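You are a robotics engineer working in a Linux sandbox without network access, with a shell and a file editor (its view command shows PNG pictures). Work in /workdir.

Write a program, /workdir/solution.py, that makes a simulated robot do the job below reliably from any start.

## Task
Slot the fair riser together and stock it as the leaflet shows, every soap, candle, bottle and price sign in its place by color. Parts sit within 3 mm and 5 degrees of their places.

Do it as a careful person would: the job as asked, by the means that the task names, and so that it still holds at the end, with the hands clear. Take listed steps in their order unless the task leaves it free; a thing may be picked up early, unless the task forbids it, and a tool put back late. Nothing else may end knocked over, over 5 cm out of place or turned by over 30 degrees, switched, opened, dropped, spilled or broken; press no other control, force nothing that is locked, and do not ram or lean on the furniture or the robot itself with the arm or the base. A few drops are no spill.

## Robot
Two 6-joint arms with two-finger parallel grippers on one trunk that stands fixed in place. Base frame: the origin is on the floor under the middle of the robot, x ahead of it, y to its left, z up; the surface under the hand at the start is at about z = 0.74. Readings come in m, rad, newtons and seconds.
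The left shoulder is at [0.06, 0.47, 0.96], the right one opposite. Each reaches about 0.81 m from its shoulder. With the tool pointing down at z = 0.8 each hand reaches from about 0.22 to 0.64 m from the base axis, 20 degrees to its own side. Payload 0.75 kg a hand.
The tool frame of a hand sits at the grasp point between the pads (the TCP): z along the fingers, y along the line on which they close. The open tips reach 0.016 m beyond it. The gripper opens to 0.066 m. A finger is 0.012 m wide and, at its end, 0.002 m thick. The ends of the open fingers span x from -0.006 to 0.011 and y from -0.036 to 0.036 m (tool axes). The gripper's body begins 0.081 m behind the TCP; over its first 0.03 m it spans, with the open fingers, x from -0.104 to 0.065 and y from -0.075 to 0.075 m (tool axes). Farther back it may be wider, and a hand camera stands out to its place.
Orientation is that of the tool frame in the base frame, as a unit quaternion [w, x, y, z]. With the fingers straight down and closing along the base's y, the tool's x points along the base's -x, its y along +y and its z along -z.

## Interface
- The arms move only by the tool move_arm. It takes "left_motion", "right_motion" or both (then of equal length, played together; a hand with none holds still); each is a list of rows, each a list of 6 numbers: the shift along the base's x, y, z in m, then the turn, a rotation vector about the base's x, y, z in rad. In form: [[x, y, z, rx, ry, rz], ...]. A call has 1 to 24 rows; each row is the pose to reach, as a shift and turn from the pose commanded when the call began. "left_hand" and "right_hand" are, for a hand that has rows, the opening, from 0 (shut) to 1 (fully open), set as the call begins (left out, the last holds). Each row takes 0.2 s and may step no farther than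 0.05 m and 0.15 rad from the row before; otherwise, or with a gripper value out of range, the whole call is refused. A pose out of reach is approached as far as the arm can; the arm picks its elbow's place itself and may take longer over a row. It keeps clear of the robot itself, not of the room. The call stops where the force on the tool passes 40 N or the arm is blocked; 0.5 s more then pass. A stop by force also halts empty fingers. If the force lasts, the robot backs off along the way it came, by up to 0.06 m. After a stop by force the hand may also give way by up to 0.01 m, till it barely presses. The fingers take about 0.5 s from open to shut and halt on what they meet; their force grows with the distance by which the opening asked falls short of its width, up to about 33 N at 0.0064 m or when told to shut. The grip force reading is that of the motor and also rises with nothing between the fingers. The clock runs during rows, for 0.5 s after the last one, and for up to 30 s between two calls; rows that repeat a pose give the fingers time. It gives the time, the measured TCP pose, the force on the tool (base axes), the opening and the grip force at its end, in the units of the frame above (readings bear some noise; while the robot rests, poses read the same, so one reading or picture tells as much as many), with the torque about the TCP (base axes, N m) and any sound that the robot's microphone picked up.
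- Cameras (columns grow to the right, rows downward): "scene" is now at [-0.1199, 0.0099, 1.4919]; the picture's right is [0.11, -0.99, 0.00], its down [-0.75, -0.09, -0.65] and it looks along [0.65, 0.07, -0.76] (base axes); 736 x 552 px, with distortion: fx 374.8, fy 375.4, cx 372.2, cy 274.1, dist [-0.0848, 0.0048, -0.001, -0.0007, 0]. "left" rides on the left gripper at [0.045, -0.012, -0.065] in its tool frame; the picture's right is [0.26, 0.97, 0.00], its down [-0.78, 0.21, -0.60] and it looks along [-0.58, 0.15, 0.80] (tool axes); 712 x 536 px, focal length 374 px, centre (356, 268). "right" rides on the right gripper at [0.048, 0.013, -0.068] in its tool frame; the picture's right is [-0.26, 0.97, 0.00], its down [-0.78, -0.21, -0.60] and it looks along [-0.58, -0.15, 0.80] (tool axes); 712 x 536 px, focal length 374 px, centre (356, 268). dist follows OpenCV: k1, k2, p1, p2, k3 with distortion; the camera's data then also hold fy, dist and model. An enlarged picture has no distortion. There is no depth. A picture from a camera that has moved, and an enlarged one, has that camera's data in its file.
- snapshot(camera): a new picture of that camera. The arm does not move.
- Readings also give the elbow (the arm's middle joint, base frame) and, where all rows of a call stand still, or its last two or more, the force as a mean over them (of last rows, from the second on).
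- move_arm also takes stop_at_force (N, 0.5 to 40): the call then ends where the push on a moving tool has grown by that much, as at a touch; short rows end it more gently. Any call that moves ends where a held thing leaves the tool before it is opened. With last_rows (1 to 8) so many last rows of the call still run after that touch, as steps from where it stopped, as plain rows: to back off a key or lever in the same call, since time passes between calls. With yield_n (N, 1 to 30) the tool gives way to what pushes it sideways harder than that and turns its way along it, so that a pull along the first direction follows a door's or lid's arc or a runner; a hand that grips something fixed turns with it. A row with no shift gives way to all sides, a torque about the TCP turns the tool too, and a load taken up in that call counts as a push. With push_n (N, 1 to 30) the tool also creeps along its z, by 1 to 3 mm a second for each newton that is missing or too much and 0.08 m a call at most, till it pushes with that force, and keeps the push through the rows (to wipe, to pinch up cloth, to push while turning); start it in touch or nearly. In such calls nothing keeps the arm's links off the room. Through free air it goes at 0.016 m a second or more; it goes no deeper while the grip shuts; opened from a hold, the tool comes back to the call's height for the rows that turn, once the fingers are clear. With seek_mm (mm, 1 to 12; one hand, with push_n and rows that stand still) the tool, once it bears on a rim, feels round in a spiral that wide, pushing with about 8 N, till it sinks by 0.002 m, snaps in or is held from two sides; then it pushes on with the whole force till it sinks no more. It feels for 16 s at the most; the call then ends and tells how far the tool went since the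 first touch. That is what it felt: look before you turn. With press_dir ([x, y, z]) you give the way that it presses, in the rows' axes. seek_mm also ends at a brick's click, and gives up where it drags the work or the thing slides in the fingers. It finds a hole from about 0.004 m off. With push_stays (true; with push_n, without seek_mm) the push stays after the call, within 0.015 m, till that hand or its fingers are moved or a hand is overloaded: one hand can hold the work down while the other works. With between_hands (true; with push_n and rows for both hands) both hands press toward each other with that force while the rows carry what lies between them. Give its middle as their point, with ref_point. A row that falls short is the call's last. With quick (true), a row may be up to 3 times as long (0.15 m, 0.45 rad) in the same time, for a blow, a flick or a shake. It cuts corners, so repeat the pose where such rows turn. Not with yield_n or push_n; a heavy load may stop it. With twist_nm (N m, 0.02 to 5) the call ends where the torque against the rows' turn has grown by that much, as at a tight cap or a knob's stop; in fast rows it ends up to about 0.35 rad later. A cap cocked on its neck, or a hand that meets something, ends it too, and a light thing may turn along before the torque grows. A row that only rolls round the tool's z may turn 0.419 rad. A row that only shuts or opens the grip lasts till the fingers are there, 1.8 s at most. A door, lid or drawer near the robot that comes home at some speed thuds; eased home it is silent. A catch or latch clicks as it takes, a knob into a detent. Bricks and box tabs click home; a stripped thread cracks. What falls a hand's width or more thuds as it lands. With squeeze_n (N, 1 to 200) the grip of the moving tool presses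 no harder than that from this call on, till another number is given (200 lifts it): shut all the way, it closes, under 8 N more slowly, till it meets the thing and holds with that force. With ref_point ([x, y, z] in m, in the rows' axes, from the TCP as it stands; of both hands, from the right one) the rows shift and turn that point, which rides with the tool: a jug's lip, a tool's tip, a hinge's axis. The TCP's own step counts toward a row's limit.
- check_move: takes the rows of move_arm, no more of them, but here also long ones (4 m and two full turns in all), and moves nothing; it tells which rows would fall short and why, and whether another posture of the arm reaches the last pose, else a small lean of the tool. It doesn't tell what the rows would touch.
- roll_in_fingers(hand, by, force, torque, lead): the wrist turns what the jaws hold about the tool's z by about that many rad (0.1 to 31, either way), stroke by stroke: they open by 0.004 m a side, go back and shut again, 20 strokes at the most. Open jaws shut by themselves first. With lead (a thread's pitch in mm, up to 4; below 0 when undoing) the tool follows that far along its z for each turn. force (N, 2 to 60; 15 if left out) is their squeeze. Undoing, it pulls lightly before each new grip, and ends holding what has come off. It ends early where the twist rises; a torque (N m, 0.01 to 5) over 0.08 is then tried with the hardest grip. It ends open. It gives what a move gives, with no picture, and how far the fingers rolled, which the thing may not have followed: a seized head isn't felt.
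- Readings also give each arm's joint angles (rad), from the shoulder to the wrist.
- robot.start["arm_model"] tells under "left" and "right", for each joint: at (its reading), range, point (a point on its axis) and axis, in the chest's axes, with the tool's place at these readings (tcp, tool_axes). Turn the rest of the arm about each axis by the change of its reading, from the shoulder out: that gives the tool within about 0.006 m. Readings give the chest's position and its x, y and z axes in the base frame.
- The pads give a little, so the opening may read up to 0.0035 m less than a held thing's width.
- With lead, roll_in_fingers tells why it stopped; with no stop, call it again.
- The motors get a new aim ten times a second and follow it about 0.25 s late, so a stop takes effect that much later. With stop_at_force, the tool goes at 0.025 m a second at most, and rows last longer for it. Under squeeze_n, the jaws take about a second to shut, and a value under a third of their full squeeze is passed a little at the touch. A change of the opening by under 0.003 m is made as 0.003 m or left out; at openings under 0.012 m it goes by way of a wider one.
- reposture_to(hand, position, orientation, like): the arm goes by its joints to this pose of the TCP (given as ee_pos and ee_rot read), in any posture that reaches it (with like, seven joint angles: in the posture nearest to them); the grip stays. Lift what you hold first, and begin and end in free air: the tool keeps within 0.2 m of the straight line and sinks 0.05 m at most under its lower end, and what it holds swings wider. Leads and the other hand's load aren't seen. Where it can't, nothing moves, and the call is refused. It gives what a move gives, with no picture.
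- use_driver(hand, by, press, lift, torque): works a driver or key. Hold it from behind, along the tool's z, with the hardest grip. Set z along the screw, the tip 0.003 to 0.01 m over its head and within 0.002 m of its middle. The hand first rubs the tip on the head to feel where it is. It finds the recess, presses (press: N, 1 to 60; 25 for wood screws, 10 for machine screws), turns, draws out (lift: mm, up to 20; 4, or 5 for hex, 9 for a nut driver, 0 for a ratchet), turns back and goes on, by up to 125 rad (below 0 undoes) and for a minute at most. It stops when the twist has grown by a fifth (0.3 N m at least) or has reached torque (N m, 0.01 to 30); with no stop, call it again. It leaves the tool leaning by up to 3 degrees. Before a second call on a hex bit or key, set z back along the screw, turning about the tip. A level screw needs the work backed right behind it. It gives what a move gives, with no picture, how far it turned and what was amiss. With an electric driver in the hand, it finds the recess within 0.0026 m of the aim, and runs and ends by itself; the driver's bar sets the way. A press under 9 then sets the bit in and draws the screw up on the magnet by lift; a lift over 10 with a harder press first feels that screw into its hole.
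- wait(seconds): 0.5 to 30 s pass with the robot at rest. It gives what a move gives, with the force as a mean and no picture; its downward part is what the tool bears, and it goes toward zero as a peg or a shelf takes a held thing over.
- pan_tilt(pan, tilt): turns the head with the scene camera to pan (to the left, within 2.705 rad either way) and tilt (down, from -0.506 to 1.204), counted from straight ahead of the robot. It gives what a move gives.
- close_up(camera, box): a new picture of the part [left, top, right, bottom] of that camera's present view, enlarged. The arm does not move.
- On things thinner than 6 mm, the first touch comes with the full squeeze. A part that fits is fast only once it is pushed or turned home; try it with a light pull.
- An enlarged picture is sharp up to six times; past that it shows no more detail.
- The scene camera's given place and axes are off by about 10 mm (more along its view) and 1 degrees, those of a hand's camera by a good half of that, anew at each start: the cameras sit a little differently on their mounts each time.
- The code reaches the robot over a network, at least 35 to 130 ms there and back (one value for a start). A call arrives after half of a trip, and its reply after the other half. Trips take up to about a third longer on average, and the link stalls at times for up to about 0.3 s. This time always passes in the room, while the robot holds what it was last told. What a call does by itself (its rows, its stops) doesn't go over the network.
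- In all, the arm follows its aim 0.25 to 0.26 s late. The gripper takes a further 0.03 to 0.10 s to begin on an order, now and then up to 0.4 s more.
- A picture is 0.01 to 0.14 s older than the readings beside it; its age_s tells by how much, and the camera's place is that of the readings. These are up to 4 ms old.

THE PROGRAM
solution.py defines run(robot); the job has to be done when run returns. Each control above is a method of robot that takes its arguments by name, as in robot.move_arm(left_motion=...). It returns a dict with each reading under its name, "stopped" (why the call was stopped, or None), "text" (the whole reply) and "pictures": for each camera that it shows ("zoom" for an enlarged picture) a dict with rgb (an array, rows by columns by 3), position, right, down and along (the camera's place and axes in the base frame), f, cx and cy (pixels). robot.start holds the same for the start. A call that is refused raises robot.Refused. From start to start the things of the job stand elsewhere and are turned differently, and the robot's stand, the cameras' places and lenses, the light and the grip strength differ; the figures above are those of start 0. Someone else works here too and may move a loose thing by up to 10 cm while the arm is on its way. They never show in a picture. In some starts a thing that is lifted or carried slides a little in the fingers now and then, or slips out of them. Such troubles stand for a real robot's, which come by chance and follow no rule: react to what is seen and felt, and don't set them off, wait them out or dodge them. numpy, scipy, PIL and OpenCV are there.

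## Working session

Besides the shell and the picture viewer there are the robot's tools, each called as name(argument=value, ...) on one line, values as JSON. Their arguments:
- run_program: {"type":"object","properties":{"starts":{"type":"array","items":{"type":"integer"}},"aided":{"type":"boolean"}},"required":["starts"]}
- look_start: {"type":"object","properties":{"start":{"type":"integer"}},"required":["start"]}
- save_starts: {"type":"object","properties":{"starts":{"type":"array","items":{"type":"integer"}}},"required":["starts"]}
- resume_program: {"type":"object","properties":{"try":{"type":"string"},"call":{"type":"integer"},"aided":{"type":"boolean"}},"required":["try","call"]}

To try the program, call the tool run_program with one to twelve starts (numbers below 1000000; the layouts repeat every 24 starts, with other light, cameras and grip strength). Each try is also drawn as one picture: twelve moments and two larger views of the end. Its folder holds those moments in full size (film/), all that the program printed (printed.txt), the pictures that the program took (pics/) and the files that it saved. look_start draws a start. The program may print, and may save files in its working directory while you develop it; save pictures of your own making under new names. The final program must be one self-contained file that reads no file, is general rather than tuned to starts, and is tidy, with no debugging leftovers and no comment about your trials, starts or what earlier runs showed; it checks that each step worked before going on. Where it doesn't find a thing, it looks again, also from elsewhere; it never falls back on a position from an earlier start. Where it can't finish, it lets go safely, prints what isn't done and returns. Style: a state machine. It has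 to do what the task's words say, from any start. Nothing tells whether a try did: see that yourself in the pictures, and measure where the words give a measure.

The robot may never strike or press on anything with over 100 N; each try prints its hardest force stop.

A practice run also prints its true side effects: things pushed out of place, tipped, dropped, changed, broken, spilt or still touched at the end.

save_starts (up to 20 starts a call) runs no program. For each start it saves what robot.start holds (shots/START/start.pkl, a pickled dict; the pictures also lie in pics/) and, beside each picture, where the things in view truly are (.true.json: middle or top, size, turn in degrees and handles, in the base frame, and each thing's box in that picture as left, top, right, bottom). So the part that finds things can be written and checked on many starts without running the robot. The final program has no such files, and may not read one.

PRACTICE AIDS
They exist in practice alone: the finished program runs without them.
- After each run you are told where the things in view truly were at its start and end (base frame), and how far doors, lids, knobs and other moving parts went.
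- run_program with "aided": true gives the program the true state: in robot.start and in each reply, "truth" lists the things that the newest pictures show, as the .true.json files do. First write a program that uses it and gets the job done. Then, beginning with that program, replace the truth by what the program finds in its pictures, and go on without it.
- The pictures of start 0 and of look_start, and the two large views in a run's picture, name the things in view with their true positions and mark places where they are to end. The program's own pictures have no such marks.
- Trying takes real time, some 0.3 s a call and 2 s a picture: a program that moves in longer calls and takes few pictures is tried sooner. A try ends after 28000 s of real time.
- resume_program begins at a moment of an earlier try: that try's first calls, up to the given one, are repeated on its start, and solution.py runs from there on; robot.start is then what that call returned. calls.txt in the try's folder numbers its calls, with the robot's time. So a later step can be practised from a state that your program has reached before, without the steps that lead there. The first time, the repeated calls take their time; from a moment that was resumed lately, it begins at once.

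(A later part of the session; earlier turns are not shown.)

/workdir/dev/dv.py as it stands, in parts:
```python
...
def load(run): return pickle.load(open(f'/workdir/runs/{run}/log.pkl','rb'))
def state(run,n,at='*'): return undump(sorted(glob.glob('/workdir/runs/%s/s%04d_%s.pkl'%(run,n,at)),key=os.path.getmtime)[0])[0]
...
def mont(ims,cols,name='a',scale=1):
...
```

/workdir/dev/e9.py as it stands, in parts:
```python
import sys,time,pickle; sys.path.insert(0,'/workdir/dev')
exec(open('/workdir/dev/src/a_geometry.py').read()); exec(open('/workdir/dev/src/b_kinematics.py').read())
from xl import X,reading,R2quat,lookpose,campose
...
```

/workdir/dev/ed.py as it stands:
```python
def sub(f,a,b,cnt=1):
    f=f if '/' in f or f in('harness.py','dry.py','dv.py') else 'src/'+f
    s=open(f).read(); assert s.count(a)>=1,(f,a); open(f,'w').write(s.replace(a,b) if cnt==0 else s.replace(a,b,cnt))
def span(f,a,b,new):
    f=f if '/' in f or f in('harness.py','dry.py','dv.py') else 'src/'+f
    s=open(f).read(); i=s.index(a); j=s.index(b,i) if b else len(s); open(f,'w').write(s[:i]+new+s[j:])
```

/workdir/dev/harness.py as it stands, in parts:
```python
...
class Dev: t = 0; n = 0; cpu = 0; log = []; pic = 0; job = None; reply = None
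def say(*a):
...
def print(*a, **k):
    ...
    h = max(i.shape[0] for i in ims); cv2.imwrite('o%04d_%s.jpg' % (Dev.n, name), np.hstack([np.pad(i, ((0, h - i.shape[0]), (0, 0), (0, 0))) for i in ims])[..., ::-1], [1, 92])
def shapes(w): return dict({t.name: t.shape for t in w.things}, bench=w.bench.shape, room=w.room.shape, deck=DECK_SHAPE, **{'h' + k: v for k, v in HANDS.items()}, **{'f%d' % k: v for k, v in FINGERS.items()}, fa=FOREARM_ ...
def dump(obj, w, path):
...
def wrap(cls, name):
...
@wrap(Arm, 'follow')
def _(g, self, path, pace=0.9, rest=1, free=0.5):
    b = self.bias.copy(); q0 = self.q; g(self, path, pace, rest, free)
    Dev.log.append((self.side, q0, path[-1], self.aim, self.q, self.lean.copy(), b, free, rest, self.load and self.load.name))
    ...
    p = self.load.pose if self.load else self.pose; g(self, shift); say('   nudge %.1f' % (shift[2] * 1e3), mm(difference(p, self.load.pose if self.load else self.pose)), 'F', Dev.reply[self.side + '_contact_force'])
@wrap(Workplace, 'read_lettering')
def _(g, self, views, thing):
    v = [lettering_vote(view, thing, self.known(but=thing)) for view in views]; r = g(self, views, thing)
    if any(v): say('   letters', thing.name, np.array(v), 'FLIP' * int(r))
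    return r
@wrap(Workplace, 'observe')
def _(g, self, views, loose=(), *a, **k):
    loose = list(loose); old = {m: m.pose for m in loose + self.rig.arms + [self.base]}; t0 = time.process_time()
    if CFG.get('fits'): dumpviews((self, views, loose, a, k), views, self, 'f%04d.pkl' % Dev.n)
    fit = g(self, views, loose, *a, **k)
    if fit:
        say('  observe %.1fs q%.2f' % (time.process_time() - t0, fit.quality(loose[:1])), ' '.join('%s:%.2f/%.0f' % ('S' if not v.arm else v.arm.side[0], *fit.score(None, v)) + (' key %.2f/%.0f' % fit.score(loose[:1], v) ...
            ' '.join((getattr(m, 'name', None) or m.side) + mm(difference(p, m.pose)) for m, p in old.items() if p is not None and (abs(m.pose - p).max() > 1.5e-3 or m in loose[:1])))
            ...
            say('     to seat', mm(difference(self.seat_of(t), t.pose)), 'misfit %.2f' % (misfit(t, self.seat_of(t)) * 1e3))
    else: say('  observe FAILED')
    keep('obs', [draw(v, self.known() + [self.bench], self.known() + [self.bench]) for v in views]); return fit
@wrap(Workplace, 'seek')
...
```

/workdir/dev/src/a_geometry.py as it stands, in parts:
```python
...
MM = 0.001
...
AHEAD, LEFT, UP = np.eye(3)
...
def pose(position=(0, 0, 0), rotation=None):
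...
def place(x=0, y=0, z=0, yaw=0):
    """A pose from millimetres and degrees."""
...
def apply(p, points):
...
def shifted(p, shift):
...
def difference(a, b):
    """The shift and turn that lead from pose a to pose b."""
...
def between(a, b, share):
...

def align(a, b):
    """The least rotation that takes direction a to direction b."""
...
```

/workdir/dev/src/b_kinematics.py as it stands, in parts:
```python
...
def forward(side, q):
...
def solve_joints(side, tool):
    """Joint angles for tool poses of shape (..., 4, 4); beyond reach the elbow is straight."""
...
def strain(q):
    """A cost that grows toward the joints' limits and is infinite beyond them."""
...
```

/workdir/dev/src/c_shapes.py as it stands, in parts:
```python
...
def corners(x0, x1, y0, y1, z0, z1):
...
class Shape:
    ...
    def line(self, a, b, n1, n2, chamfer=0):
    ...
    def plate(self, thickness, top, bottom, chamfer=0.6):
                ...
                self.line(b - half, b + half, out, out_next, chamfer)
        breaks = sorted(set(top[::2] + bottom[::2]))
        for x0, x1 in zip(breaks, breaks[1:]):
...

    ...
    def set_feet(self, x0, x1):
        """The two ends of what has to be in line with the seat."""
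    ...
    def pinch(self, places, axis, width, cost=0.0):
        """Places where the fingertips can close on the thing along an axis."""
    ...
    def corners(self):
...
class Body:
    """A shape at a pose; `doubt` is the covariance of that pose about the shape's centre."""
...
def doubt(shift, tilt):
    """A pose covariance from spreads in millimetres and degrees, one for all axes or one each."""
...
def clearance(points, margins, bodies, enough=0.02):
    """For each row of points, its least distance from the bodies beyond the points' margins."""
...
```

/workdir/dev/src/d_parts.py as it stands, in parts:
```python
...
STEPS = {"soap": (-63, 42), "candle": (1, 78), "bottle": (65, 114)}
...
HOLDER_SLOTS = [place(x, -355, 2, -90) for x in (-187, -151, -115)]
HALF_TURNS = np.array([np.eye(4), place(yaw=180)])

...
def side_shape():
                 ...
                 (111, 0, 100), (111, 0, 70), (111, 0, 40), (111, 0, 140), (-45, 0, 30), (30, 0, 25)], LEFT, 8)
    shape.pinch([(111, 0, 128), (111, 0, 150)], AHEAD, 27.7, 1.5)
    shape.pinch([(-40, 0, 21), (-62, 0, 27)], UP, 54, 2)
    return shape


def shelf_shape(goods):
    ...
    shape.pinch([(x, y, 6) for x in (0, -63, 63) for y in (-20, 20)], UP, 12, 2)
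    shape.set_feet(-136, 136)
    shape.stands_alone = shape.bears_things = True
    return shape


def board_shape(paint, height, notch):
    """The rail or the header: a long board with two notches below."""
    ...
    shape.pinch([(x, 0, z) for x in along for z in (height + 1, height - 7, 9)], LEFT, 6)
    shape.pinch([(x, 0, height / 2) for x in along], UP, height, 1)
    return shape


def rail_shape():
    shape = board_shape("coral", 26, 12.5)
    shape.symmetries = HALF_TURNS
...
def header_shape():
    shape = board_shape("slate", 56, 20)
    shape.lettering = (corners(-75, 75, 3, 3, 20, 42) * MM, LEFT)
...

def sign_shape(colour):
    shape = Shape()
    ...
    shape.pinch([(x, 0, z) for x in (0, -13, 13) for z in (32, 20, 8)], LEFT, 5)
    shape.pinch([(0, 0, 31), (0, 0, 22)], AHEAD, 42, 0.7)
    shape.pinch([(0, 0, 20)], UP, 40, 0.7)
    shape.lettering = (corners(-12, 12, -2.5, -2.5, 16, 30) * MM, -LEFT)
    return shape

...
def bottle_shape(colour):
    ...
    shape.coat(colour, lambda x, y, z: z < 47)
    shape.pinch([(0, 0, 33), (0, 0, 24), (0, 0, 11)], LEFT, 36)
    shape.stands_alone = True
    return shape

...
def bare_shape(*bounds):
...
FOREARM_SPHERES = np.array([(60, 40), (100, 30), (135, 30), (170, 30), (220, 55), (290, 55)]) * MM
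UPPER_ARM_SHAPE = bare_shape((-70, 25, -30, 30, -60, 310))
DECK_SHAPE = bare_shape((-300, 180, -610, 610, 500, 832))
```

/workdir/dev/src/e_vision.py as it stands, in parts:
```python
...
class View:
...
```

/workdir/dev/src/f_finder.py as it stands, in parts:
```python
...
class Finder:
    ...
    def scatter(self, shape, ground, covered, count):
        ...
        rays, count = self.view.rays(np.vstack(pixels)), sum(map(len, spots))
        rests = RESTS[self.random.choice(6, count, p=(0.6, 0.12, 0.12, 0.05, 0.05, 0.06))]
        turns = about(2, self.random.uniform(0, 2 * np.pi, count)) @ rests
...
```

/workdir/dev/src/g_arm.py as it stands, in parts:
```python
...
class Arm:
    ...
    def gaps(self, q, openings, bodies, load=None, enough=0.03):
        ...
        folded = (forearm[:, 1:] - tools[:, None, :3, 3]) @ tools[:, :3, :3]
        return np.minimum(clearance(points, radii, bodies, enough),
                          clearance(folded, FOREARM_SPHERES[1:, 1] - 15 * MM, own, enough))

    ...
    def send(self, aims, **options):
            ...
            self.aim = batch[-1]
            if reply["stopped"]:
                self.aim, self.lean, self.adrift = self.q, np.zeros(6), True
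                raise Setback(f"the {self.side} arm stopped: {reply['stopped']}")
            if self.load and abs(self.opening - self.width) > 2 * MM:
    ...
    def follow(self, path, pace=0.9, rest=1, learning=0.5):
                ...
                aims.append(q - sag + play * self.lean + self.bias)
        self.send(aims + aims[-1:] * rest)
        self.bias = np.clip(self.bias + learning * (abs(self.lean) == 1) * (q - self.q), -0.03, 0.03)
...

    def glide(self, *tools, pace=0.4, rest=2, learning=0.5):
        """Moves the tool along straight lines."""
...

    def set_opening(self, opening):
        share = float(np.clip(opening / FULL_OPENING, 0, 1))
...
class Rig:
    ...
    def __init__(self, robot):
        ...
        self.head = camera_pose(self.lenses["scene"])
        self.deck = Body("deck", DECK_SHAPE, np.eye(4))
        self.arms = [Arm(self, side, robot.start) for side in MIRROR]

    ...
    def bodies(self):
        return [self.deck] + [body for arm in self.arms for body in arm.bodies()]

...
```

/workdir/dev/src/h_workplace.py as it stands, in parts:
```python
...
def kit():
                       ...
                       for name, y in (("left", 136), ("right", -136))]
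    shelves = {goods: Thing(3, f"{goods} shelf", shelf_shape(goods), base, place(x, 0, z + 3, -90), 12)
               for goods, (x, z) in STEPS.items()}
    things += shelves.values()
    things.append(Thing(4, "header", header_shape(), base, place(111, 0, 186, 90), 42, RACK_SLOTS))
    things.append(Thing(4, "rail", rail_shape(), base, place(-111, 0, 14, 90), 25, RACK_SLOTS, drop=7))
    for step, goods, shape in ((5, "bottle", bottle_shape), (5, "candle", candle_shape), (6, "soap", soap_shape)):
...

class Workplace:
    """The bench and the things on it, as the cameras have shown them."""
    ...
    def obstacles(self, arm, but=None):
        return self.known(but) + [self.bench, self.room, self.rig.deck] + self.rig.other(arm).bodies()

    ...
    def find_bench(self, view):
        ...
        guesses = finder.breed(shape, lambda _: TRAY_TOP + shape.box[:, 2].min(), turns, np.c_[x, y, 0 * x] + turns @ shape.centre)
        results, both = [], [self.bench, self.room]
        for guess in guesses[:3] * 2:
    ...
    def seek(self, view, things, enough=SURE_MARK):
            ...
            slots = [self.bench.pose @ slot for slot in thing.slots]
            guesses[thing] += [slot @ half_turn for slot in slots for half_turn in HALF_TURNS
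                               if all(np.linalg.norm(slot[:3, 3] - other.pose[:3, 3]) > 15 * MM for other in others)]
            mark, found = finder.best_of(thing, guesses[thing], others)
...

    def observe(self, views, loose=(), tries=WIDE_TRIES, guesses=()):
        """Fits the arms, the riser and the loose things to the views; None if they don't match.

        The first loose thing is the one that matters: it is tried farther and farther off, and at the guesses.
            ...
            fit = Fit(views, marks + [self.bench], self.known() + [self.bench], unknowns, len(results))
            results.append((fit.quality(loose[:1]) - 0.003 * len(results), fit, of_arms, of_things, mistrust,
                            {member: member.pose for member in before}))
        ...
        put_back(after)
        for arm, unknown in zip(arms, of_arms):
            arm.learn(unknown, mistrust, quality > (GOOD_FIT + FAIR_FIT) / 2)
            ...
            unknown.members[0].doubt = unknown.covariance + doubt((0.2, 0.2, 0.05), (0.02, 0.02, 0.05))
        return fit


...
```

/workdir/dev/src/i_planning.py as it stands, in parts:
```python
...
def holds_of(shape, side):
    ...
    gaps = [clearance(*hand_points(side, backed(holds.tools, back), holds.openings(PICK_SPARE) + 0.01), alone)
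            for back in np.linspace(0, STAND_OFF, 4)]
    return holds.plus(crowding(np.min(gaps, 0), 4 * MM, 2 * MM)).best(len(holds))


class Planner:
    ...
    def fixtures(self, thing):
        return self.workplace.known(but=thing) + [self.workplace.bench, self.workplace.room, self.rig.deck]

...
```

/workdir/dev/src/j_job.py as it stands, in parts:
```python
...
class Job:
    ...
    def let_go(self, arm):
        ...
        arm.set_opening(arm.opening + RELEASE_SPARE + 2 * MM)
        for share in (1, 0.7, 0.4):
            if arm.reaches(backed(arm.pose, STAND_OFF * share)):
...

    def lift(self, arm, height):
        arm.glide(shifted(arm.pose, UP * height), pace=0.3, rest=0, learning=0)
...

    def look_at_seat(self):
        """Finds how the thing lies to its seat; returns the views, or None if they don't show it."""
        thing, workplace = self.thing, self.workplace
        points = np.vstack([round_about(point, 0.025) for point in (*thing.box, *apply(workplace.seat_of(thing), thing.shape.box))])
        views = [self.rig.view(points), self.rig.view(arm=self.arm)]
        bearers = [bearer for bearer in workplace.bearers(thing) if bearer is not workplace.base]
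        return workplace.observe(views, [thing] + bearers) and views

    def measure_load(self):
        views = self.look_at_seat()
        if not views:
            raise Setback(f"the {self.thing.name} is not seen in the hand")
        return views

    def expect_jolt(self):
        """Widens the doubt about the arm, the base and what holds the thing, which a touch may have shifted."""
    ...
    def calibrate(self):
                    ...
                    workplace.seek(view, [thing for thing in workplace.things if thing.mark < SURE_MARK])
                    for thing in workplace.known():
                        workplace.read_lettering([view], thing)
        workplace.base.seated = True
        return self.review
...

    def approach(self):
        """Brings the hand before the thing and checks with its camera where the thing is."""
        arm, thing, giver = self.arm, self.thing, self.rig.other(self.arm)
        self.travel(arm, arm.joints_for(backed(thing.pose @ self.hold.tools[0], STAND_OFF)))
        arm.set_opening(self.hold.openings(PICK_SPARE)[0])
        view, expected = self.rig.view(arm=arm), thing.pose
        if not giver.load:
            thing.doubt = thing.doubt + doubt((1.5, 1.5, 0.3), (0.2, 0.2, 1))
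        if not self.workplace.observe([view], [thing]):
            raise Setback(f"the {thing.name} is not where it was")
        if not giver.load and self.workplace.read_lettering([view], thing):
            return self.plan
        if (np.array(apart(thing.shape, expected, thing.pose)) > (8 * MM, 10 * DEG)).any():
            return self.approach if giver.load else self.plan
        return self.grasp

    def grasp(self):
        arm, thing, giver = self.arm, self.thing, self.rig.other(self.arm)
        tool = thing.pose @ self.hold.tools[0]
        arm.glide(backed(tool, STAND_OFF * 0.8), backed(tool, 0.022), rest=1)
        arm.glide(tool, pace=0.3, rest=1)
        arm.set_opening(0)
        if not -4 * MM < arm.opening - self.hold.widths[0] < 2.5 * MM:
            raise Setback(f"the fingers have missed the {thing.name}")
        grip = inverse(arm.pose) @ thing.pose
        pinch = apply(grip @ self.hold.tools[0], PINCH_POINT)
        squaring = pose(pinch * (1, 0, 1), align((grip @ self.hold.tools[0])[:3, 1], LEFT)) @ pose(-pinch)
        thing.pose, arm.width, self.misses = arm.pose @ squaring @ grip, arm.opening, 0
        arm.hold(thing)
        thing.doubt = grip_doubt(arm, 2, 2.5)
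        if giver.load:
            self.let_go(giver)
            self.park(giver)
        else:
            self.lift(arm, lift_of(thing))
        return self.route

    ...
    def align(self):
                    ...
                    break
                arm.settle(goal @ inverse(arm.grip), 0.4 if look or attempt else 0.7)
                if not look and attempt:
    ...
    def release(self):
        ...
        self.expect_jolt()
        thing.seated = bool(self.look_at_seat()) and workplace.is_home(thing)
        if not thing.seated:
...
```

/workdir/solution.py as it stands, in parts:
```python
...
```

View /workdir/v/a.png

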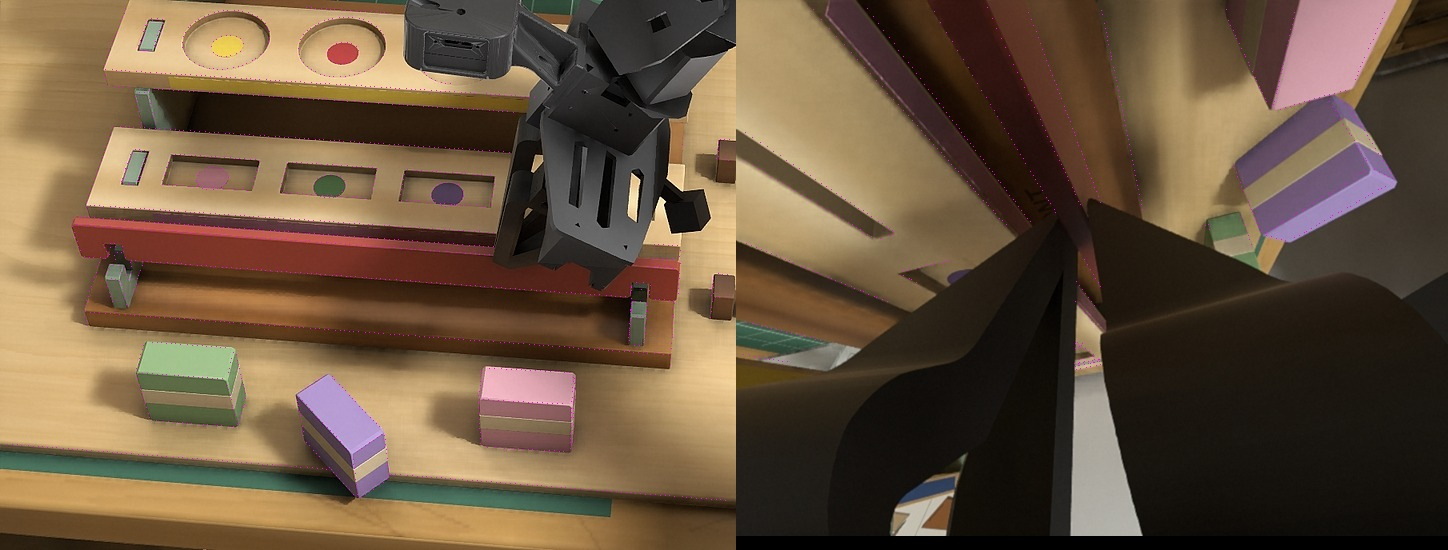

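```bash
cd /workdir/dev; cat > x4.py <<'E'
Dev.job=job; R=job.rig.robot; out=[]; rn=np.random.default_rng(0)
for arm in job.rig.arms: arm.jump(solve_joints(arm.side,PARKED[arm.side]))
for arm in job.rig.arms:
    n=0; cur=forward(arm.side,arm.aim)
    while n<150:
        Rr=Rotation.random(random_state=rn).as_matrix()
        if Rr[2,2]>0.1: continue
        T=pose(rn.uniform((0.2,-0.45,0.75),(0.45,0.45,0.95)),Rr); q=solve_joints(arm.side,T)
        if not np.isfinite(strain(q)): continue
        g=arm.gaps(q[None],0.066,[job.rig.deck],enough=0.08)[0]
        if not -0.005<g<0.06: continue
        n+=1; up=shifted(T,UP*0.12); 
        r=R.check_move(**{arm.side+'_motion':[difference(cur,up).tolist(),difference(cur,T).tolist()]})
        out.append((arm.side,T,g,r['text']))
pickle.dump(out,open('exp.pkl','wb')); name=None
E
python build.py "code='/workdir/dev/x4.py'"
```

```text
{'code': '/workdir/dev/x4.py'}
```

run_program(starts=[0])

```text
start 0: the program ran to its end; ended at 44 s after 302 calls; force stops 0; side effects: none; picture: runs/025_start0/film.png
truly, at the start (base frame, m): riser base middle [0.5, 0.096, 0.756], turned -90.0 degrees; stepped side middle [0.468, -0.164, 0.861], turned 0.0 degrees; stepped side middle [0.468, -0.201, 0.861], turned 0.0 degrees; front rail middle [0.465, -0.094, 0.762], turned 0.0 degrees; header sign middle [0.465, -0.128, 0.777], turned 0.0 degrees; soap shelf middle [0.465, 0.394, 0.755], turned 0.0 degrees; pink guest soap middle [0.296, 0.039, 0.77], turned 25.0 degrees; green guest soap middle [0.325, 0.181, 0.77], turned -90.0 degrees; purple guest soap middle [0.311, 0.114, 0.77], turned 144.0 degrees; pink price sign middle [0.349, -0.259, 0.771], turned -90.0 degrees; candle shelf middle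 [0.431, 0.501, 0.755], turned -9.0 degrees; yellow travel candle middle [0.487, -0.317, 0.766], turned -90.0 degrees; red travel candle middle [0.534, -0.403, 0.757], turned 14.0 degrees; teal travel candle middle [0.402, -0.386, 0.757], turned 162.0 degrees; yellow price sign middle [0.313, -0.259, 0.771], turned -90.0 degrees; bottle shelf middle [0.465, 0.306, 0.755], turned 0.0 degrees
truly, at the end (base frame, m): riser base middle [0.5, 0.096, 0.756], turned -90.0 degrees; stepped side middle [0.468, -0.164, 0.861], turned 0.0 degrees; stepped side middle [0.468, -0.201, 0.861], turned 0.0 degrees; front rail middle [0.465, -0.094, 0.762], turned 0.0 degrees; header sign middle [0.465, -0.128, 0.777], turned 0.0 degrees; soap shelf middle [0.465, 0.394, 0.755], turned 0.0 degrees; pink guest soap middle [0.296, 0.039, 0.77], turned 25.0 degrees; green guest soap middle [0.325, 0.181, 0.77], turned -90.0 degrees; purple guest soap middle [0.311, 0.114, 0.77], turned 144.0 degrees; pink price sign middle [0.349, -0.259, 0.771], turned -90.0 degrees; candle shelf middle [0.431, 0.501, 0.755], turned -9.0 degrees; yellow travel candle middle [0.487, -0.317, 0.766], turned -90.0 degrees; red travel candle middle [0.534, -0.403, 0.757], turned 14.0 degrees; teal travel candle middle [0.402, -0.386, 0.757], turned 162.0 degrees; yellow price sign middle [0.313, -0.259, 0.771], turned -90.0 degrees; bottle shelf middle [0.465, 0.306, 0.755], turned 0.0 degrees
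seated 0
```

```bash
cd /workdir/dev; cat > t10.py <<'E'
from dv import *
import re,collections
o=pickle.load(open('/workdir/runs/025_start0/exp.pkl','rb'))
print(collections.Counter(re.sub(r'[-0-9.]+','N',t)[:170] for *_,t in o).most_common(8))
E
python t10.py
```

```text
[('every row is in reach', 229), ('left hand would fall short: row N, N (row N: joint N at its end (N is at the shoulder); short by N m and N rad; another posture of the arm reaches the last pose)', 26), ('right hand would fall short: row N, N (row N: joint N at its end (N is at the shoulder); short by N m and N rad; another posture of the arm reaches the last pose)', 21), ('right hand would fall short: row N (row N: joint N at its end (N is at the shoulder); short by N m and N rad; another posture of the arm reaches the last pose)', 6), ('left hand would fall short: row N (row N: joint N at its end (N is at the shoulder); short by N m and N rad; another posture of the arm reaches the last pose)', 5), ('right hand would fall short: row N (row N: the arm is stretched; short by N m and N rad; another posture of the arm reaches the last pose)', 5), ('left hand would fall short: row N, N (row N: joint N at its end (N is at the shoulder); short by N m and N rad; no clear posture reaches the last pose from here; it does ', 2), ("right hand would fall short: row N (row N: the arm would meet the robot's body; short by N m and N rad; no clear posture reaches the last pose from here; it does with the", 2)]
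```

```bash
cd /workdir/dev; cat > t10.py <<'E'
from dv import *
import re,collections
o=pickle.load(open('/workdir/runs/025_start0/exp.pkl','rb'))
print('ok gaps',np.sort([g*1e3 for s,T,g,t in o if 'every row' in t])[:25])
for s,T,g,t in o:
    if 'body' in t or 'no clear' in t: print(s,T[:3,3],T[:3,2],'%.1f'%(g*1e3),t[:140])
for run,n,at,i in (('020_start6',968,'grasp',0),):
    j=state(run,n,at); a=j.rig.arms[i]; T=j.thing.pose@j.hold.tools[0]; q=a.joints_for(T)
    print(a.gaps(q[None],0.034,[j.rig.deck],enough=0.08),a.flaws, forward('left',q)[:3,3],T[:3,3])
E
python t10.py
```

```text
ok gaps [-3.62 -2.95 -0.19  0.08  2.05  2.37  2.9   4.72  5.52  5.87  8.91  9.47  9.88 10.32 12.01 12.85 12.91 13.18 15.04 15.27 15.33 15.84 16.34 17.01 17.47]
left [0.21 0.19 0.86] [ 0.74 -0.34 -0.58] -0.9 left hand would fall short: row 1, 2 (row 1: joint 6 at its end (1 is at the shoulder); short by 0.045 m and 0.192 rad; no clear posture rea
left [0.21 0.21 0.91] [ 0.85 -0.53 -0.01] 2.3 left hand would fall short: row 1, 2 (row 1: joint 6 at its end (1 is at the shoulder); short by 0.06 m and 0.332 rad; no clear posture reac
right [ 0.21 -0.34  0.84] [-0.33 -0.82 -0.47] -3.1 right hand would fall short: row 2 (row 2: the arm would meet the robot's body; short by 0.006 m and 0.0 rad; no clear posture reaches the l
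right [ 0.26 -0.42  0.81] [ 0.33  0.66 -0.67] -0.6 right hand would fall short: row 2 (row 2: the arm would meet the robot's body; short by 0.059 m and 0.0 rad; no clear posture reaches the l
[0.02] [ 0.01  0.01 -0.01  0.02  0.02 -0.01  0.04 -0.01  0.    0.    0.    0.   -0.   -0.    0.  ] [0.22 0.11 0.78] [0.25 0.1  0.78]
```

look_start(start=7)

```text
time: 0.0
left_ee_pos: [0.3676, 0.1963, 0.9966]
left_ee_rot: [-0.006, 0.002, 1.0, 0.004]
left_contact_force: [-0.2, 0.3, 0.4]
left_ft_torque: [-0.02, -0.03, 0.01]
left_gripper_width: 0.066
left_finger_force: 0.1
left_joint angles: [0.726, 0.201, 0.0, 1.522, 0.002, 1.435, 0.723]
left_elbow: [0.1491, 0.3909, 1.242]
right_ee_pos: [0.3201, -0.1477, 1.0363]
right_ee_rot: [-0.005, -0.002, 1.0, -0.005]
right_contact_force: [-0.2, 1.1, 0.4]
right_ft_torque: [0.04, 0.01, -0.03]
right_gripper_width: 0.066
right_finger_force: 0.1
right_joint angles: [0.89, 0.197, 0.0, 1.395, 0.002, 1.566, 0.887]
right_elbow: [0.134, -0.379, 1.2419]
chest position: [0.0002, 0.0, 0.9599]
chest axes: [[1.0, -0.0002, 0.0], [0.0002, 1.0, 0.0], [0.0, 0.0, 1.0]]
head pan, tilt: [0.162, 0.918]
pictures: runs/026_start7/pics/000_scene.png, runs/026_start7/pics/000_right.png, runs/026_start7/pics/000_left.png
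```

look_start(start=22)

```text
time: 0.0
left_ee_pos: [0.3397, 0.0953, 1.0325]
left_ee_rot: [-0.005, 0.002, 1.0, 0.007]
left_contact_force: [-1.0, 0.2, 0.4]
left_ft_torque: [-0.03, 0.0, -0.01]
left_gripper_width: 0.066
left_finger_force: 0.0
left_joint angles: [0.929, 0.4, 0.0, 1.107, 0.0, 1.653, 0.925]
left_elbow: [0.1628, 0.3319, 1.2132]
right_ee_pos: [0.3267, -0.1328, 1.0368]
right_ee_rot: [-0.004, -0.002, 1.0, -0.006]
right_contact_force: [-0.4, -0.2, -0.5]
right_ft_torque: [0.03, -0.04, 0.01]
right_gripper_width: 0.066
right_finger_force: 0.0
right_joint angles: [0.902, 0.255, 0.0, 1.311, 0.0, 1.592, 0.897]
right_elbow: [0.143, -0.3651, 1.235]
chest position: [-0.0003, 0.0002, 0.96]
chest axes: [[1.0, -0.0002, 0.0], [0.0002, 1.0, 0.0], [0.0, 0.0, 1.0]]
head pan, tilt: [0.243, 0.911]
pictures: runs/027_start22/pics/000_scene.png, runs/027_start22/pics/000_right.png, runs/027_start22/pics/000_left.png
```

```bash
cd /workdir/dev; python -c "
from dv import *
ims=[np.array(Image.open('/workdir/runs/%s/pics/000_scene.png'%r).convert('RGB')) for r in ('026_start7','027_start22')]
print(ims[0].shape)
mont([cv2.resize(i[100:400,130:660],None,fx=1.5,fy=1.5,interpolation=cv2.INTER_CUBIC) for i in ims],2)
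for st in (7,22,0): print(json.dumps([t for t in json.load(open(f'/workdir/shots/{st}/pics/000_scene.true.json'))['things'] if 'base' in t['name'] or 'soap shelf' in t['name']])); print([k for k in json.load(open(f'/workdir/shots/{st}/pics/000_scene.true.json'))])
"
```

```text
(552, 736, 3)
[{"name": "riser base", "centre": [0.515, 0.184, 0.756], "size": [0.31, 0.255, 0.014], "yaw": 90.0, "tilt": 0, "foot_top_z": [0.749, 0.763], "box": [253, 200, 410, 304]}, {"name": "soap shelf", "centre": [0.465, 0.494, 0.755], "size": [0.31, 0.058, 0.012], "yaw": 0.0, "tilt": 0, "foot_top_z": [0.749, 0.761], "box": [157, 197, 235, 306]}]
['time_s', 'things']
[{"name": "riser base", "centre": [0.582, 0.135, 0.756], "size": [0.31, 0.255, 0.014], "yaw": -174.0, "tilt": 0, "foot_top_z": [0.749, 0.763], "box": [342, 199, 438, 285]}, {"name": "soap shelf", "centre": [0.415, 0.444, 0.755], "size": [0.31, 0.058, 0.012], "yaw": 0.0, "tilt": 0, "foot_top_z": [0.749, 0.761], "box": [239, 221, 303, 311]}]
['time_s', 'things']
[{"name": "riser base", "centre": [0.5, 0.096, 0.756], "size": [0.31, 0.255, 0.014], "yaw": -90.0, "tilt": 0, "foot_top_z": [0.749, 0.763], "box": [299, 232, 434, 321]}, {"name": "soap shelf", "centre": [0.465, 0.394, 0.755], "size": [0.31, 0.058, 0.012], "yaw": 0.0, "tilt": 0, "foot_top_z": [0.749, 0.761], "box": [220, 228, 283, 325]}]
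['time_s', 'things']
```

View /workdir/v/a.png

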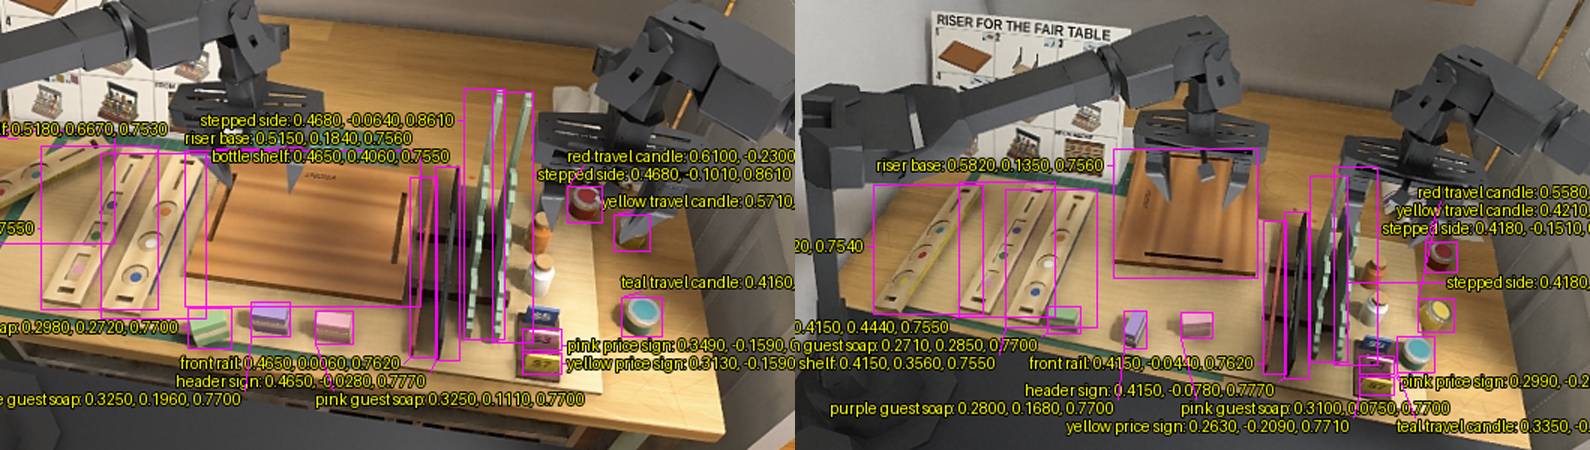

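```bash
cd /workdir/dev; cp -r src old/src_020; python - <<'E'
from ed import *
# eased motion
sub('a_geometry.py','''def align(a, b):''','''def eased(count):
    """Shares of a way, in so many steps, that start and end gently."""
    return (1 - np.cos(np.linspace(0, np.pi, count + 1)[1:])) / 2


def align(a, b):''')
span('g_arm.py','    def glide(','    def set_opening','''    def glide(self, tool, step=15 * MM, rest=1, learning=0.5):
        """Moves the tool along a straight line."""
        count = int(1.6 * np.linalg.norm(tool[:3, 3] - self.pose[:3, 3]) / step) + 3
        path = self.joints_for(np.array([between(self.pose, tool, share) for share in eased(count)]))
        if (path < JOINT_LOW - 0.05).any() or (path > JOINT_HIGH + 0.05).any():
            raise Setback(f"the {self.side} arm can't reach")
        self.follow(path, rest=rest, learning=learning)

    def settle(self, tool, learning):
        """Rises and comes down to the pose ever more slowly, every joint sliding one way, which is repeatable."""
        q = self.joints_for(tool)
        stroke = q - self.joints_for(shifted(tool, UP * 14 * MM))
        stroke = np.sign(stroke + 0.002) * np.maximum(abs(stroke), LEAST_STROKE)
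        self.follow(q - np.outer(np.r_[1, np.linspace(1, 0, 12) ** 2], stroke), 0.5, 1, learning)

    def nudge(self, shift):
        """Shifts the aim slowly and leaves the joints leaning on their friction as they are."""
        count = int(np.linalg.norm(shift) / (1.5 * MM)) + 2
        self.send(self.aim + np.outer(np.r_[eased(count), 1], self.joints_for(shifted(self.pose, shift)) - self.q))

''')
sub('g_arm.py','self.send(aims + aims[-1:] * rest)','self.send(aims + aims[-1:] * rest)')
sub('g_arm.py','''            if reply["stopped"]:
                self.aim, self.lean, self.adrift = self.q, np.zeros(6), True
                raise Setback(f"the {self.side} arm stopped: {reply['stopped']}")''','''            if reply["stopped"] or "out of reach" in reply["text"]:
                self.aim, self.lean, self.adrift = self.q, np.zeros(6), True
                raise Setback(f"the {self.side} arm stopped: {reply['stopped'] or 'out of reach'}")''')
# the deck goes by the readings
sub('g_arm.py','''        return np.minimum(clearance(points, radii, bodies, enough),
                          clearance(folded, FOREARM_SPHERES[1:, 1] - 15 * MM, own, enough))''','''        as_read = points + (forward(self.side, q) - tools)[:, None, :3, 3]
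        return np.min([clearance(points, radii, bodies, enough), clearance(as_read, radii, [DECK], enough),
                       clearance(folded, FOREARM_SPHERES[1:, 1] - 15 * MM, own, enough)], 0)''')
sub('g_arm.py','''        self.deck = Body("deck", DECK_SHAPE, np.eye(4))\n''','')
sub('g_arm.py','[self.deck]','[DECK]',0)
sub('d_parts.py','DECK_SHAPE = bare_shape((-300, 180, -610, 610, 500, 832))','DECK = Body("deck", bare_shape((-300, 182, -610, 610, 500, 834)), np.eye(4))')
sub('h_workplace.py','[self.bench, self.room, self.rig.deck]','[self.bench, self.room]')
sub('i_planning.py','[self.workplace.bench, self.workplace.room, self.rig.deck]','[self.workplace.bench, self.workplace.room]')
sub('harness.py','deck=DECK_SHAPE','deck=DECK.shape')
# header and signs are the same on both faces
span('d_parts.py','def rail_shape','def sign_shape','')
sub('d_parts.py','''    shape.pinch([(x, 0, height / 2) for x in along], UP, height, 1)
''','''    shape.pinch([(x, y, height / 2) for x in along for y in (0, 6.5)], UP, height, 1)
    shape.symmetries = HALF_TURNS
''')
sub('d_parts.py','''    shape.pinch([(0, 0, 31), (0, 0, 22)], AHEAD, 42, 0.7)
    shape.pinch([(0, 0, 20)], UP, 40, 0.7)
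    shape.lettering = (corners(-12, 12, -2.5, -2.5, 16, 30) * MM, -LEFT)
''','''    shape.pinch([(0, y, z) for y in (0, 7) for z in (31, 22)], AHEAD, 42, 0.7)
    shape.pinch([(0, 0, 20), (0, 7, 20)], UP, 40, 0.7)
    shape.symmetries = HALF_TURNS
''')
sub('h_workplace.py','header_shape()','board_shape("slate", 56, 20)')
sub('h_workplace.py','rail_shape()','board_shape("coral", 26, 12.5)')
E
grep -n "glide\|lettering" src/*.py | cut -c1-170
```

```text
src/c_shapes.py:64:        self.lettering = None
src/d_parts.py:54:    shape.lettering = (corners(-96, -78, -30, 30, 14, 14) * MM, UP)
src/g_arm.py:165:    def glide(self, tool, step=15 * MM, rest=1, learning=0.5):
src/h_workplace.py:59:def lettering_vote(view, thing, bodies):
src/h_workplace.py:61:    if thing.shape.lettering is None:
src/h_workplace.py:63:    area, normal = thing.shape.lettering
src/h_workplace.py:170:                if self.read_lettering([view], thing):
src/h_workplace.py:173:    def read_lettering(self, views, thing):
src/h_workplace.py:174:        """Turns what is known of the thing round if its lettering shows that it faces the other way."""
src/h_workplace.py:175:        wrong = sum(lettering_vote(view, thing, self.known(but=thing)) for view in views) < -0.08
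src/j_job.py:73:                return arm.glide(backed(arm.pose, STAND_OFF * share), pace=0.35, rest=0, learning=0)
src/j_job.py:76:        arm.glide(shifted(arm.pose, UP * height), pace=0.3, rest=0, learning=0)
src/j_job.py:136:                        workplace.read_lettering([view], thing)
src/j_job.py:198:        if not giver.load and self.workplace.read_lettering([view], thing):
src/j_job.py:207:        arm.glide(backed(tool, STAND_OFF * 0.8), backed(tool, 0.022), rest=1)
src/j_job.py:208:        arm.glide(tool, pace=0.3, rest=1)
src/j_job.py:256:        arm.glide(shifted(tool, UP * 0.01), pace=0.3, rest=1)
src/j_job.py:268:        if self.workplace.read_lettering(self.measure_load(), thing):
```

```bash
cd /workdir/dev; python - <<'E'
from ed import *
# shapes: rests, lettering only on the base
sub('c_shapes.py','''        self.lettering = None
''','''        self.rests = (0.6, 0.12, 0.12, 0.05, 0.05, 0.06)
''')
sub('c_shapes.py','''        breaks = sorted(set(top[::2] + bottom[::2]))''','''        self.rests = (0.3, 0.35, 0.35, 0, 0, 0)
        breaks = sorted(set(top[::2] + bottom[::2]))''')
sub('d_parts.py','''    shape.lettering = (corners(-96, -78, -30, 30, 14, 14) * MM, UP)
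''','')
sub('d_parts.py','''    shape.pinch([(0, 0, 33), (0, 0, 24), (0, 0, 11)], LEFT, 36)
''','''    shape.pinch([(0, 0, 33), (0, 0, 24), (0, 0, 11)], LEFT, 36)
    shape.rests = (0.6, 0.1, 0.1, 0.1, 0.1, 0)
''')
sub('d_parts.py','''    shape.set_feet(-136, 136)
    shape.stands_alone''','''    shape.set_feet(-136, 136)
    shape.rests = (0.8, 0.07, 0.07, 0, 0, 0.06)
    shape.stands_alone''')
sub('d_parts.py','''    shape.pinch([(111, 0, 128), (111, 0, 150)], AHEAD, 27.7, 1.5)
    shape.pinch([(-40, 0, 21), (-62, 0, 27)], UP, 54, 2)
''','''    for y in (-5.5, 0, 5.5):
        shape.pinch([(111, y, 128), (111, y, 150)], AHEAD, 27.7, 1.5)
        shape.pinch([(x, y, z + 9) for x, z in STEPS.values()], AHEAD, 24, 2)
        shape.pinch([(-42, y, 21)], UP, 42, 2)
''')
sub('d_parts.py','HALF_TURNS =','LETTERING = np.random.default_rng(0).uniform((-96, -30, 14), (-78, 30, 14), (400, 3)) * MM\nHALF_TURNS =')
sub('f_finder.py','p=(0.6, 0.12, 0.12, 0.05, 0.05, 0.06)','p=shape.rests')
span('h_workplace.py','def lettering_vote','class Workplace','')
span('h_workplace.py','                if self.read_lettering([view], thing):','    def observe','''                if thing is self.base and self.read_lettering(view):
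                    thing.pose = (finder.best_of(thing, [thing.pose], others)[1] or thing).pose

    def read_lettering(self, view):
        """Turns what is known of the base round if the word on its front shows at the other edge."""
        vote = 0
        for sign, half_turn in zip((1, -1), HALF_TURNS):
            points = apply(self.base.pose @ half_turn, LETTERING)
            shown = view.shows(points + MM * UP, self.known(but=self.base))
            if shown.mean() > 0.6:
                dark, light = np.percentile(sample(view.smooth, view.project(points[shown])[0][None]).mean(2), (4, 96))
                vote += sign * (1 - dark / light - 0.25)
        if vote < -0.08:
            self.base.pose = self.base.pose @ HALF_TURNS[1]
        return vote < -0.08

''')
sub('h_workplace.py','''            guesses[thing] += [slot @ half_turn for slot in slots for half_turn in HALF_TURNS
''','''            guesses[thing] += [slot @ half_turn for slot in slots for half_turn in HALF_TURNS[len(thing.shape.symmetries) - 1:]
''')
sub('h_workplace.py','''"""Fits the arms, the riser and the loose things to the views; None if they don't match.
''','''"""Fits the arms, the riser and the loose things to the views; returns the fit's quality, or 0 if it is poor.
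''')
span('h_workplace.py','            results.append((fit.quality','        for arm, unknown in zip(arms','''            quality = fit.quality(loose[:1]) - 0.003 * len(results)
            quality *= quality > (GOOD_FIT if mistrust else FAIR_FIT)
            results.append((quality, of_arms, of_things, mistrust, {member: member.pose for member in before}))
            put_back(before)
            if quality > GOOD_FIT:
                break
        quality, of_arms, of_things, mistrust, after = max(results, key=lambda result: result[0])
        if not quality:
            return 0
        put_back(after)
''')
sub('h_workplace.py','''        return fit
''','''        return quality
''')
sub('h_workplace.py','''    shelves = {goods: Thing(3, f"{goods} shelf", shelf_shape(goods), base, place(x, 0, z + 3, -90), 12)
               for goods, (x, z) in STEPS.items()}''','''    shelves = {goods: Thing(3 + tier / 10, f"{goods} shelf", shelf_shape(goods), base, place(x, 0, z + 3, -90), 12)
               for tier, (goods, (x, z)) in enumerate(STEPS.items())}''')
# holds must bear on the thing
sub('i_planning.py','''            for back in np.linspace(0, STAND_OFF, 4)]
    return holds.plus(crowding(np.min(gaps, 0), 4 * MM, 2 * MM)).best(len(holds))''','''            for back in np.linspace(0, STAND_OFF, 4)]
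    pads = np.array([apply(tool, [PINCH_POINT, PINCH_POINT + 5 * MM * UP]) for tool in holds.tools])
    astray = np.where(clearance(pads, 0, alone) < 1.1 * MM, 0, np.inf)
    return holds.plus(crowding(np.min(gaps, 0), 4 * MM, 2 * MM) + astray).best(len(holds))''')
# job
sub('j_job.py','STAND_OFF * share), pace=0.35, rest=0','STAND_OFF * share), rest=0')
sub('j_job.py','UP * height), pace=0.3, rest=0','UP * height), rest=0')
sub('j_job.py','UP * 0.01), pace=0.3, rest=1)','UP * 0.01))')
sub('j_job.py','''                    for thing in workplace.known():
                        workplace.read_lettering([view], thing)
''','''                    if workplace.base.pose is not None:
                        workplace.read_lettering(view)
''')
span('j_job.py','    def look_at_seat','    def expect_jolt','''    def look_at_seat(self):
        """Finds how the thing lies to its seat, by both cameras or else by the head's; tells whether it was seen."""
        thing, workplace = self.thing, self.workplace
        points = np.vstack([round_about(point, 0.025) for point in (*thing.box, *apply(workplace.seat_of(thing), thing.shape.box))])
        views = [self.rig.view(points), self.rig.view(arm=self.arm)]
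        loose = [thing] + [bearer for bearer in workplace.bearers(thing) if bearer is not workplace.base]
        return bool(workplace.observe(views, loose) or workplace.observe(views[:1], loose, NEAR_TRIES[:2]))

    def measure_load(self):
        if not self.look_at_seat():
            raise Setback(f"the {self.thing.name} is not seen in the hand")

''')
sub('j_job.py','bool(self.look_at_seat())','self.look_at_seat()')
span('j_job.py','    def approach(self)','        arm.set_opening(0)','''    def approach(self):
        """Brings the hand before the thing and then close to it, and checks at both places where the thing is."""
        arm, thing, hold = self.arm, self.thing, self.hold.tools[0]
        self.travel(arm, arm.joints_for(backed(thing.pose @ hold, STAND_OFF)))
        arm.set_opening(self.hold.openings(PICK_SPARE)[0])
        if self.lies_as_expected():
            arm.glide(backed(thing.pose @ hold, STAND_OFF - 8 * MM), rest=0)
            arm.glide(backed(thing.pose @ hold, 24 * MM))
            if self.lies_as_expected():
                return self.grasp
            self.draw_back(arm, STAND_OFF / 2)
        if thing.pose is None:
            raise Setback(f"the {thing.name} is not where it was")
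        return self.approach if self.rig.other(arm).load else self.plan

    def lies_as_expected(self):
        """Looks at the thing from the hand; if the fit is in doubt, searches the picture for it."""
        thing, workplace = self.thing, self.workplace
        view, expected = self.rig.view(arm=self.arm), thing.pose
        if self.rig.other(self.arm).load:
            if not workplace.observe([view], [thing]):
                raise Setback(f"the {thing.name} is not seen in the other hand")
        else:
            thing.doubt = thing.doubt + doubt((1.5, 1.5, 0.3), (0.2, 0.2, 1))
            if workplace.observe([view], [thing]) < GOOD_FIT:
                thing.mark = min(thing.mark, FAIR_MARK)
                workplace.seek(view, [thing], enough=1)
                if thing.pose is None or not workplace.observe([view], [thing], NEAR_TRIES[:2]):
                    thing.lose()
                    return False
        return (np.array(apart(thing.shape, expected, thing.pose)) < (8 * MM, 10 * DEG)).all()

    def grasp(self):
        arm, thing, giver = self.arm, self.thing, self.rig.other(self.arm)
        arm.glide(thing.pose @ self.hold.tools[0], step=10 * MM)
''')
span('j_job.py','        for share in (1, 0.7, 0.4):','    def lift','''        self.draw_back(arm, STAND_OFF)

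    def draw_back(self, arm, distance):
        for share in (1, 0.7, 0.4):
            if arm.reaches(backed(arm.pose, distance * share)):
                return arm.glide(backed(arm.pose, distance * share), rest=0, learning=0)

''')
sub('j_job.py','''        if self.workplace.read_lettering(self.measure_load(), thing):
            arm.hold(thing)
            return self.route
''','''        self.measure_load()
''')
sub('j_job.py','0.4 if look or attempt else 0.7','0.35 if look or attempt else 0.8')
# harness
span('harness.py',"@wrap(Workplace, 'read_lettering')","@wrap(Workplace, 'observe')",'''@wrap(Workplace, 'read_lettering')
def _(g, self, view):
    r = g(self, view)
    if r: say('   letters FLIP')
    return r
@wrap(Fit, 'quality')
def _(g, self, keys):
    q = g(self, keys); Dev.fits.append((q, self)); return q
''')
sub('harness.py','''    fit = g(self, views, loose, *a, **k)
    if fit:
        say('  observe %.1fs q%.2f' % (time.process_time() - t0, fit.quality(loose[:1])),''','''    Dev.fits = []; res = g(self, views, loose, *a, **k)
    if res:
        fit = min(enumerate(Dev.fits), key=lambda x: abs(x[1][0] - 0.003 * x[0] - res))[1][1]
        say('  observe %.1fs q%.2f n%d' % (time.process_time() - t0, res, len(Dev.fits)),''')
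sub('harness.py',"else: say('  observe FAILED')","else: say('  observe FAILED', np.array([q for q, f in Dev.fits]))")
sub('harness.py',"for v in views]); return fit","for v in views]); return res")
sub('harness.py',"def _(g, self, path, pace=0.9, rest=1, free=0.5):\n    b","def _(g, self, path, pace=0.9, rest=1, learning=0.5):\n    free = learning; b")
E
cat dry.py; cat dryall.sh; cat p4.py
```

```text
# the state machine on true layouts, without robot or pictures
from dv import *
from p4 import layout
import dv
G=dv.__dict__
rng=np.random.default_rng(1); LOG=[]; T=[0]
def sync(a):
    a.pose=a.tool_at(a.q)
    if a.load: a.load.move_to(a.pose@a.grip)
def follow(self,path,pace=0.9,rest=1,learning=0):
    q=self.q
    for g in path: T[0]+=0.2*self.rows_needed(q,g,pace); q=g
    T[0]+=0.7+0.2*rest; self.q=q+rng.normal(0,0.002,6); sync(self)
def nudge(self,s): self.q=self.joints_for(shifted(self.pose,s)); sync(self); T[0]+=1.3
def opening(self,o): self.opening=min(o,FULL_OPENING) if o>0 else JOB[0].hold.widths[0]-0.0004; T[0]+=1.3
def jump(self,q): self.q=q; self.adrift=False; sync(self)
Arm.follow,Arm.nudge,Arm.set_opening,Arm.jump=follow,nudge,opening,jump
Rig.view=lambda *a,**k: 1
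def observe(self,views,loose=(),*a,**k):
    for arm in self.rig.arms:
        if arm.load in loose: arm.load.pose=twist(np.r_[rng.normal(0,0.0003,3),rng.normal(0,0.003,3)],arm.pose[:3,3])@arm.load.pose; arm.hold(arm.load)
    return 1
Workplace.observe=observe; Workplace.panorama=lambda s:1; Workplace.seek=lambda *a,**k:None; Workplace.read_lettering=lambda *a:False
JOB=[None]
fp=Planner.find_path
def find_path(self,arm,goal):
    t0=time.time(); p=fp(self,arm,goal); q=np.vstack([np.linspace(a,b,20) for a,b in zip([arm.q,*p],p)])
    g=arm.gaps(q,arm.opening,self.workplace.obstacles(arm,but=arm.load),arm.load); ends=min(g[0],g[-1])
    if time.time()-t0>3 or g.min()<min(ends-0.003,0.008): LOG.append('{path %.0fs gap %.0f/%.0f}'%(time.time()-t0,g.min()*1e3,ends*1e3))
    return p
Planner.find_path=find_path
def enter(self,state):
    n=state.__name__
    if n=='plan' and (not LOG or self.thing is not LAST[0]): LOG.append('\n  '*V+'| '+''.join(x[:2] for x in self.thing.name.split())); LAST[0]=self.thing
    r=state()
    if n=='grasp': LOG.append(self.arm.side[0].upper())
    if n in('set_down','put_away','locate','recover','report'): LOG.append(n)
    if n=='bring': LOG.append('%.0f'%self.planner.seat_costs(self.arm,self.thing,Holds([inverse(self.arm.grip)],[self.arm.width],[0])).min())
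    return r if sum(self.setbacks.values())<2 else None
Job.enter=enter; LAST=[None]; V=0
G['print']=lambda *a: LOG.append('<<'+' '.join(a)+'>>')
if sys.argv[0].endswith('dry.py'):
  for st in [int(a) for a in sys.argv[1:]] or range(24):
    job=JOB[0]=layout(st); LOG.clear(); T[0]=0; t0=time.time(); job.workplace.base.seated=True
    for t in job.workplace.things:
        t.mark=1
        if t.pose is None: t.pose=job.workplace.seat_of(t); t.pose[2,3]=3; t.seated=True
    job.run(job.review); sys.stdout.write('%d sim %.0f cpu %.0f '%(st,T[0],time.time()-t0)+' '.join(LOG)+'\n'); sys.stdout.flush()
(timeout 570 python dry.py $(seq 0 2 23) > d1.txt 2>&1 &) ; timeout 570 python dry.py $(seq 1 2 23) > d2.txt 2>&1; while pgrep -f "python dry.py" >/dev/null; do sleep 1; done; cat d1.txt d2.txt | sort -n | sed 's/set_down/s/g; s/ | / /g; s/ sim / /; s/ cpu [0-9]*//'
# offline feasibility of the planner on the true layouts
from dv import *
NAMES={'base':'riser base','left side':'stepped side','right side':'stepped side','rail':'front rail','header':'header sign'}
def tname(n): return NAMES.get(n,n.replace(' sign',' price sign') if 'sign' in n else n.replace(' soap',' guest soap').replace(' candle',' travel candle'))
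class Fake:
    def __init__(s,st): s.start=pickle.load(open(f'/workdir/shots/{st}/start.pkl','rb'))
def layout(st):
    job=Job(Fake(st)); w=job.workplace; th=truth(st); r=th['front rail'][0]
    w.bench.pose=w.room.pose=pose([*r['centre'][:2],TRAY_TOP],about(2,r['yaw']*DEG))@place(35,190); B=w.bench.pose
    for t in w.things:
        L=th.get(tname(t.name))
        if 'bottle' in t.name and 'shelf' not in t.name: t.pose=B@place(*{'b':(100,-345),'o':(25,-360),'w':(-60,-355)}[t.name[0]])
        elif t.name=='blue sign': t.pose=B@HOLDER_SLOTS[2]
        elif L:
            x=L[-1 if t.name=='right side' else 0]; t.pose=pose([*x['centre'][:2],x['centre'][2]-x['size'][2]/2+0.006*(x['tilt']>0)],about(2,(x['yaw']+90*(t.name=='base'))*DEG))
    if st in(7,22): w.base.pose=B
    for a in job.rig.arms: a.q=solve_joints(a.side,PARKED[a.side]); a.pose=a.tool_at(a.q)
    return job
if sys.argv[0].endswith('p4.py'):
  for st in [int(a) for a in sys.argv[1:]] or range(24):
    job=layout(st); w=job.workplace; P=job.planner; out=[]; t0=time.time()
    for t in w.things[1:]:
        n=''.join(x[:2] for x in t.name.split())
        if t.pose is not None:
            S=P.seating_holds(t)
            try: c,a,h=P.choose_pick(t,S); out.append('%s %s%.0f'%(n,a.side[0].upper(),c))
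            except Setback: out.append('%s FAIL(%s)'%(n,','.join('%.0f'%s.costs.min() for s in S.values())))
        t.pose=w.seat_of(t); t.seated=True
    print(st,w.base.pose[:2,3],'%.0fs'%(time.time()-t0),' '.join(out),flush=True)
```

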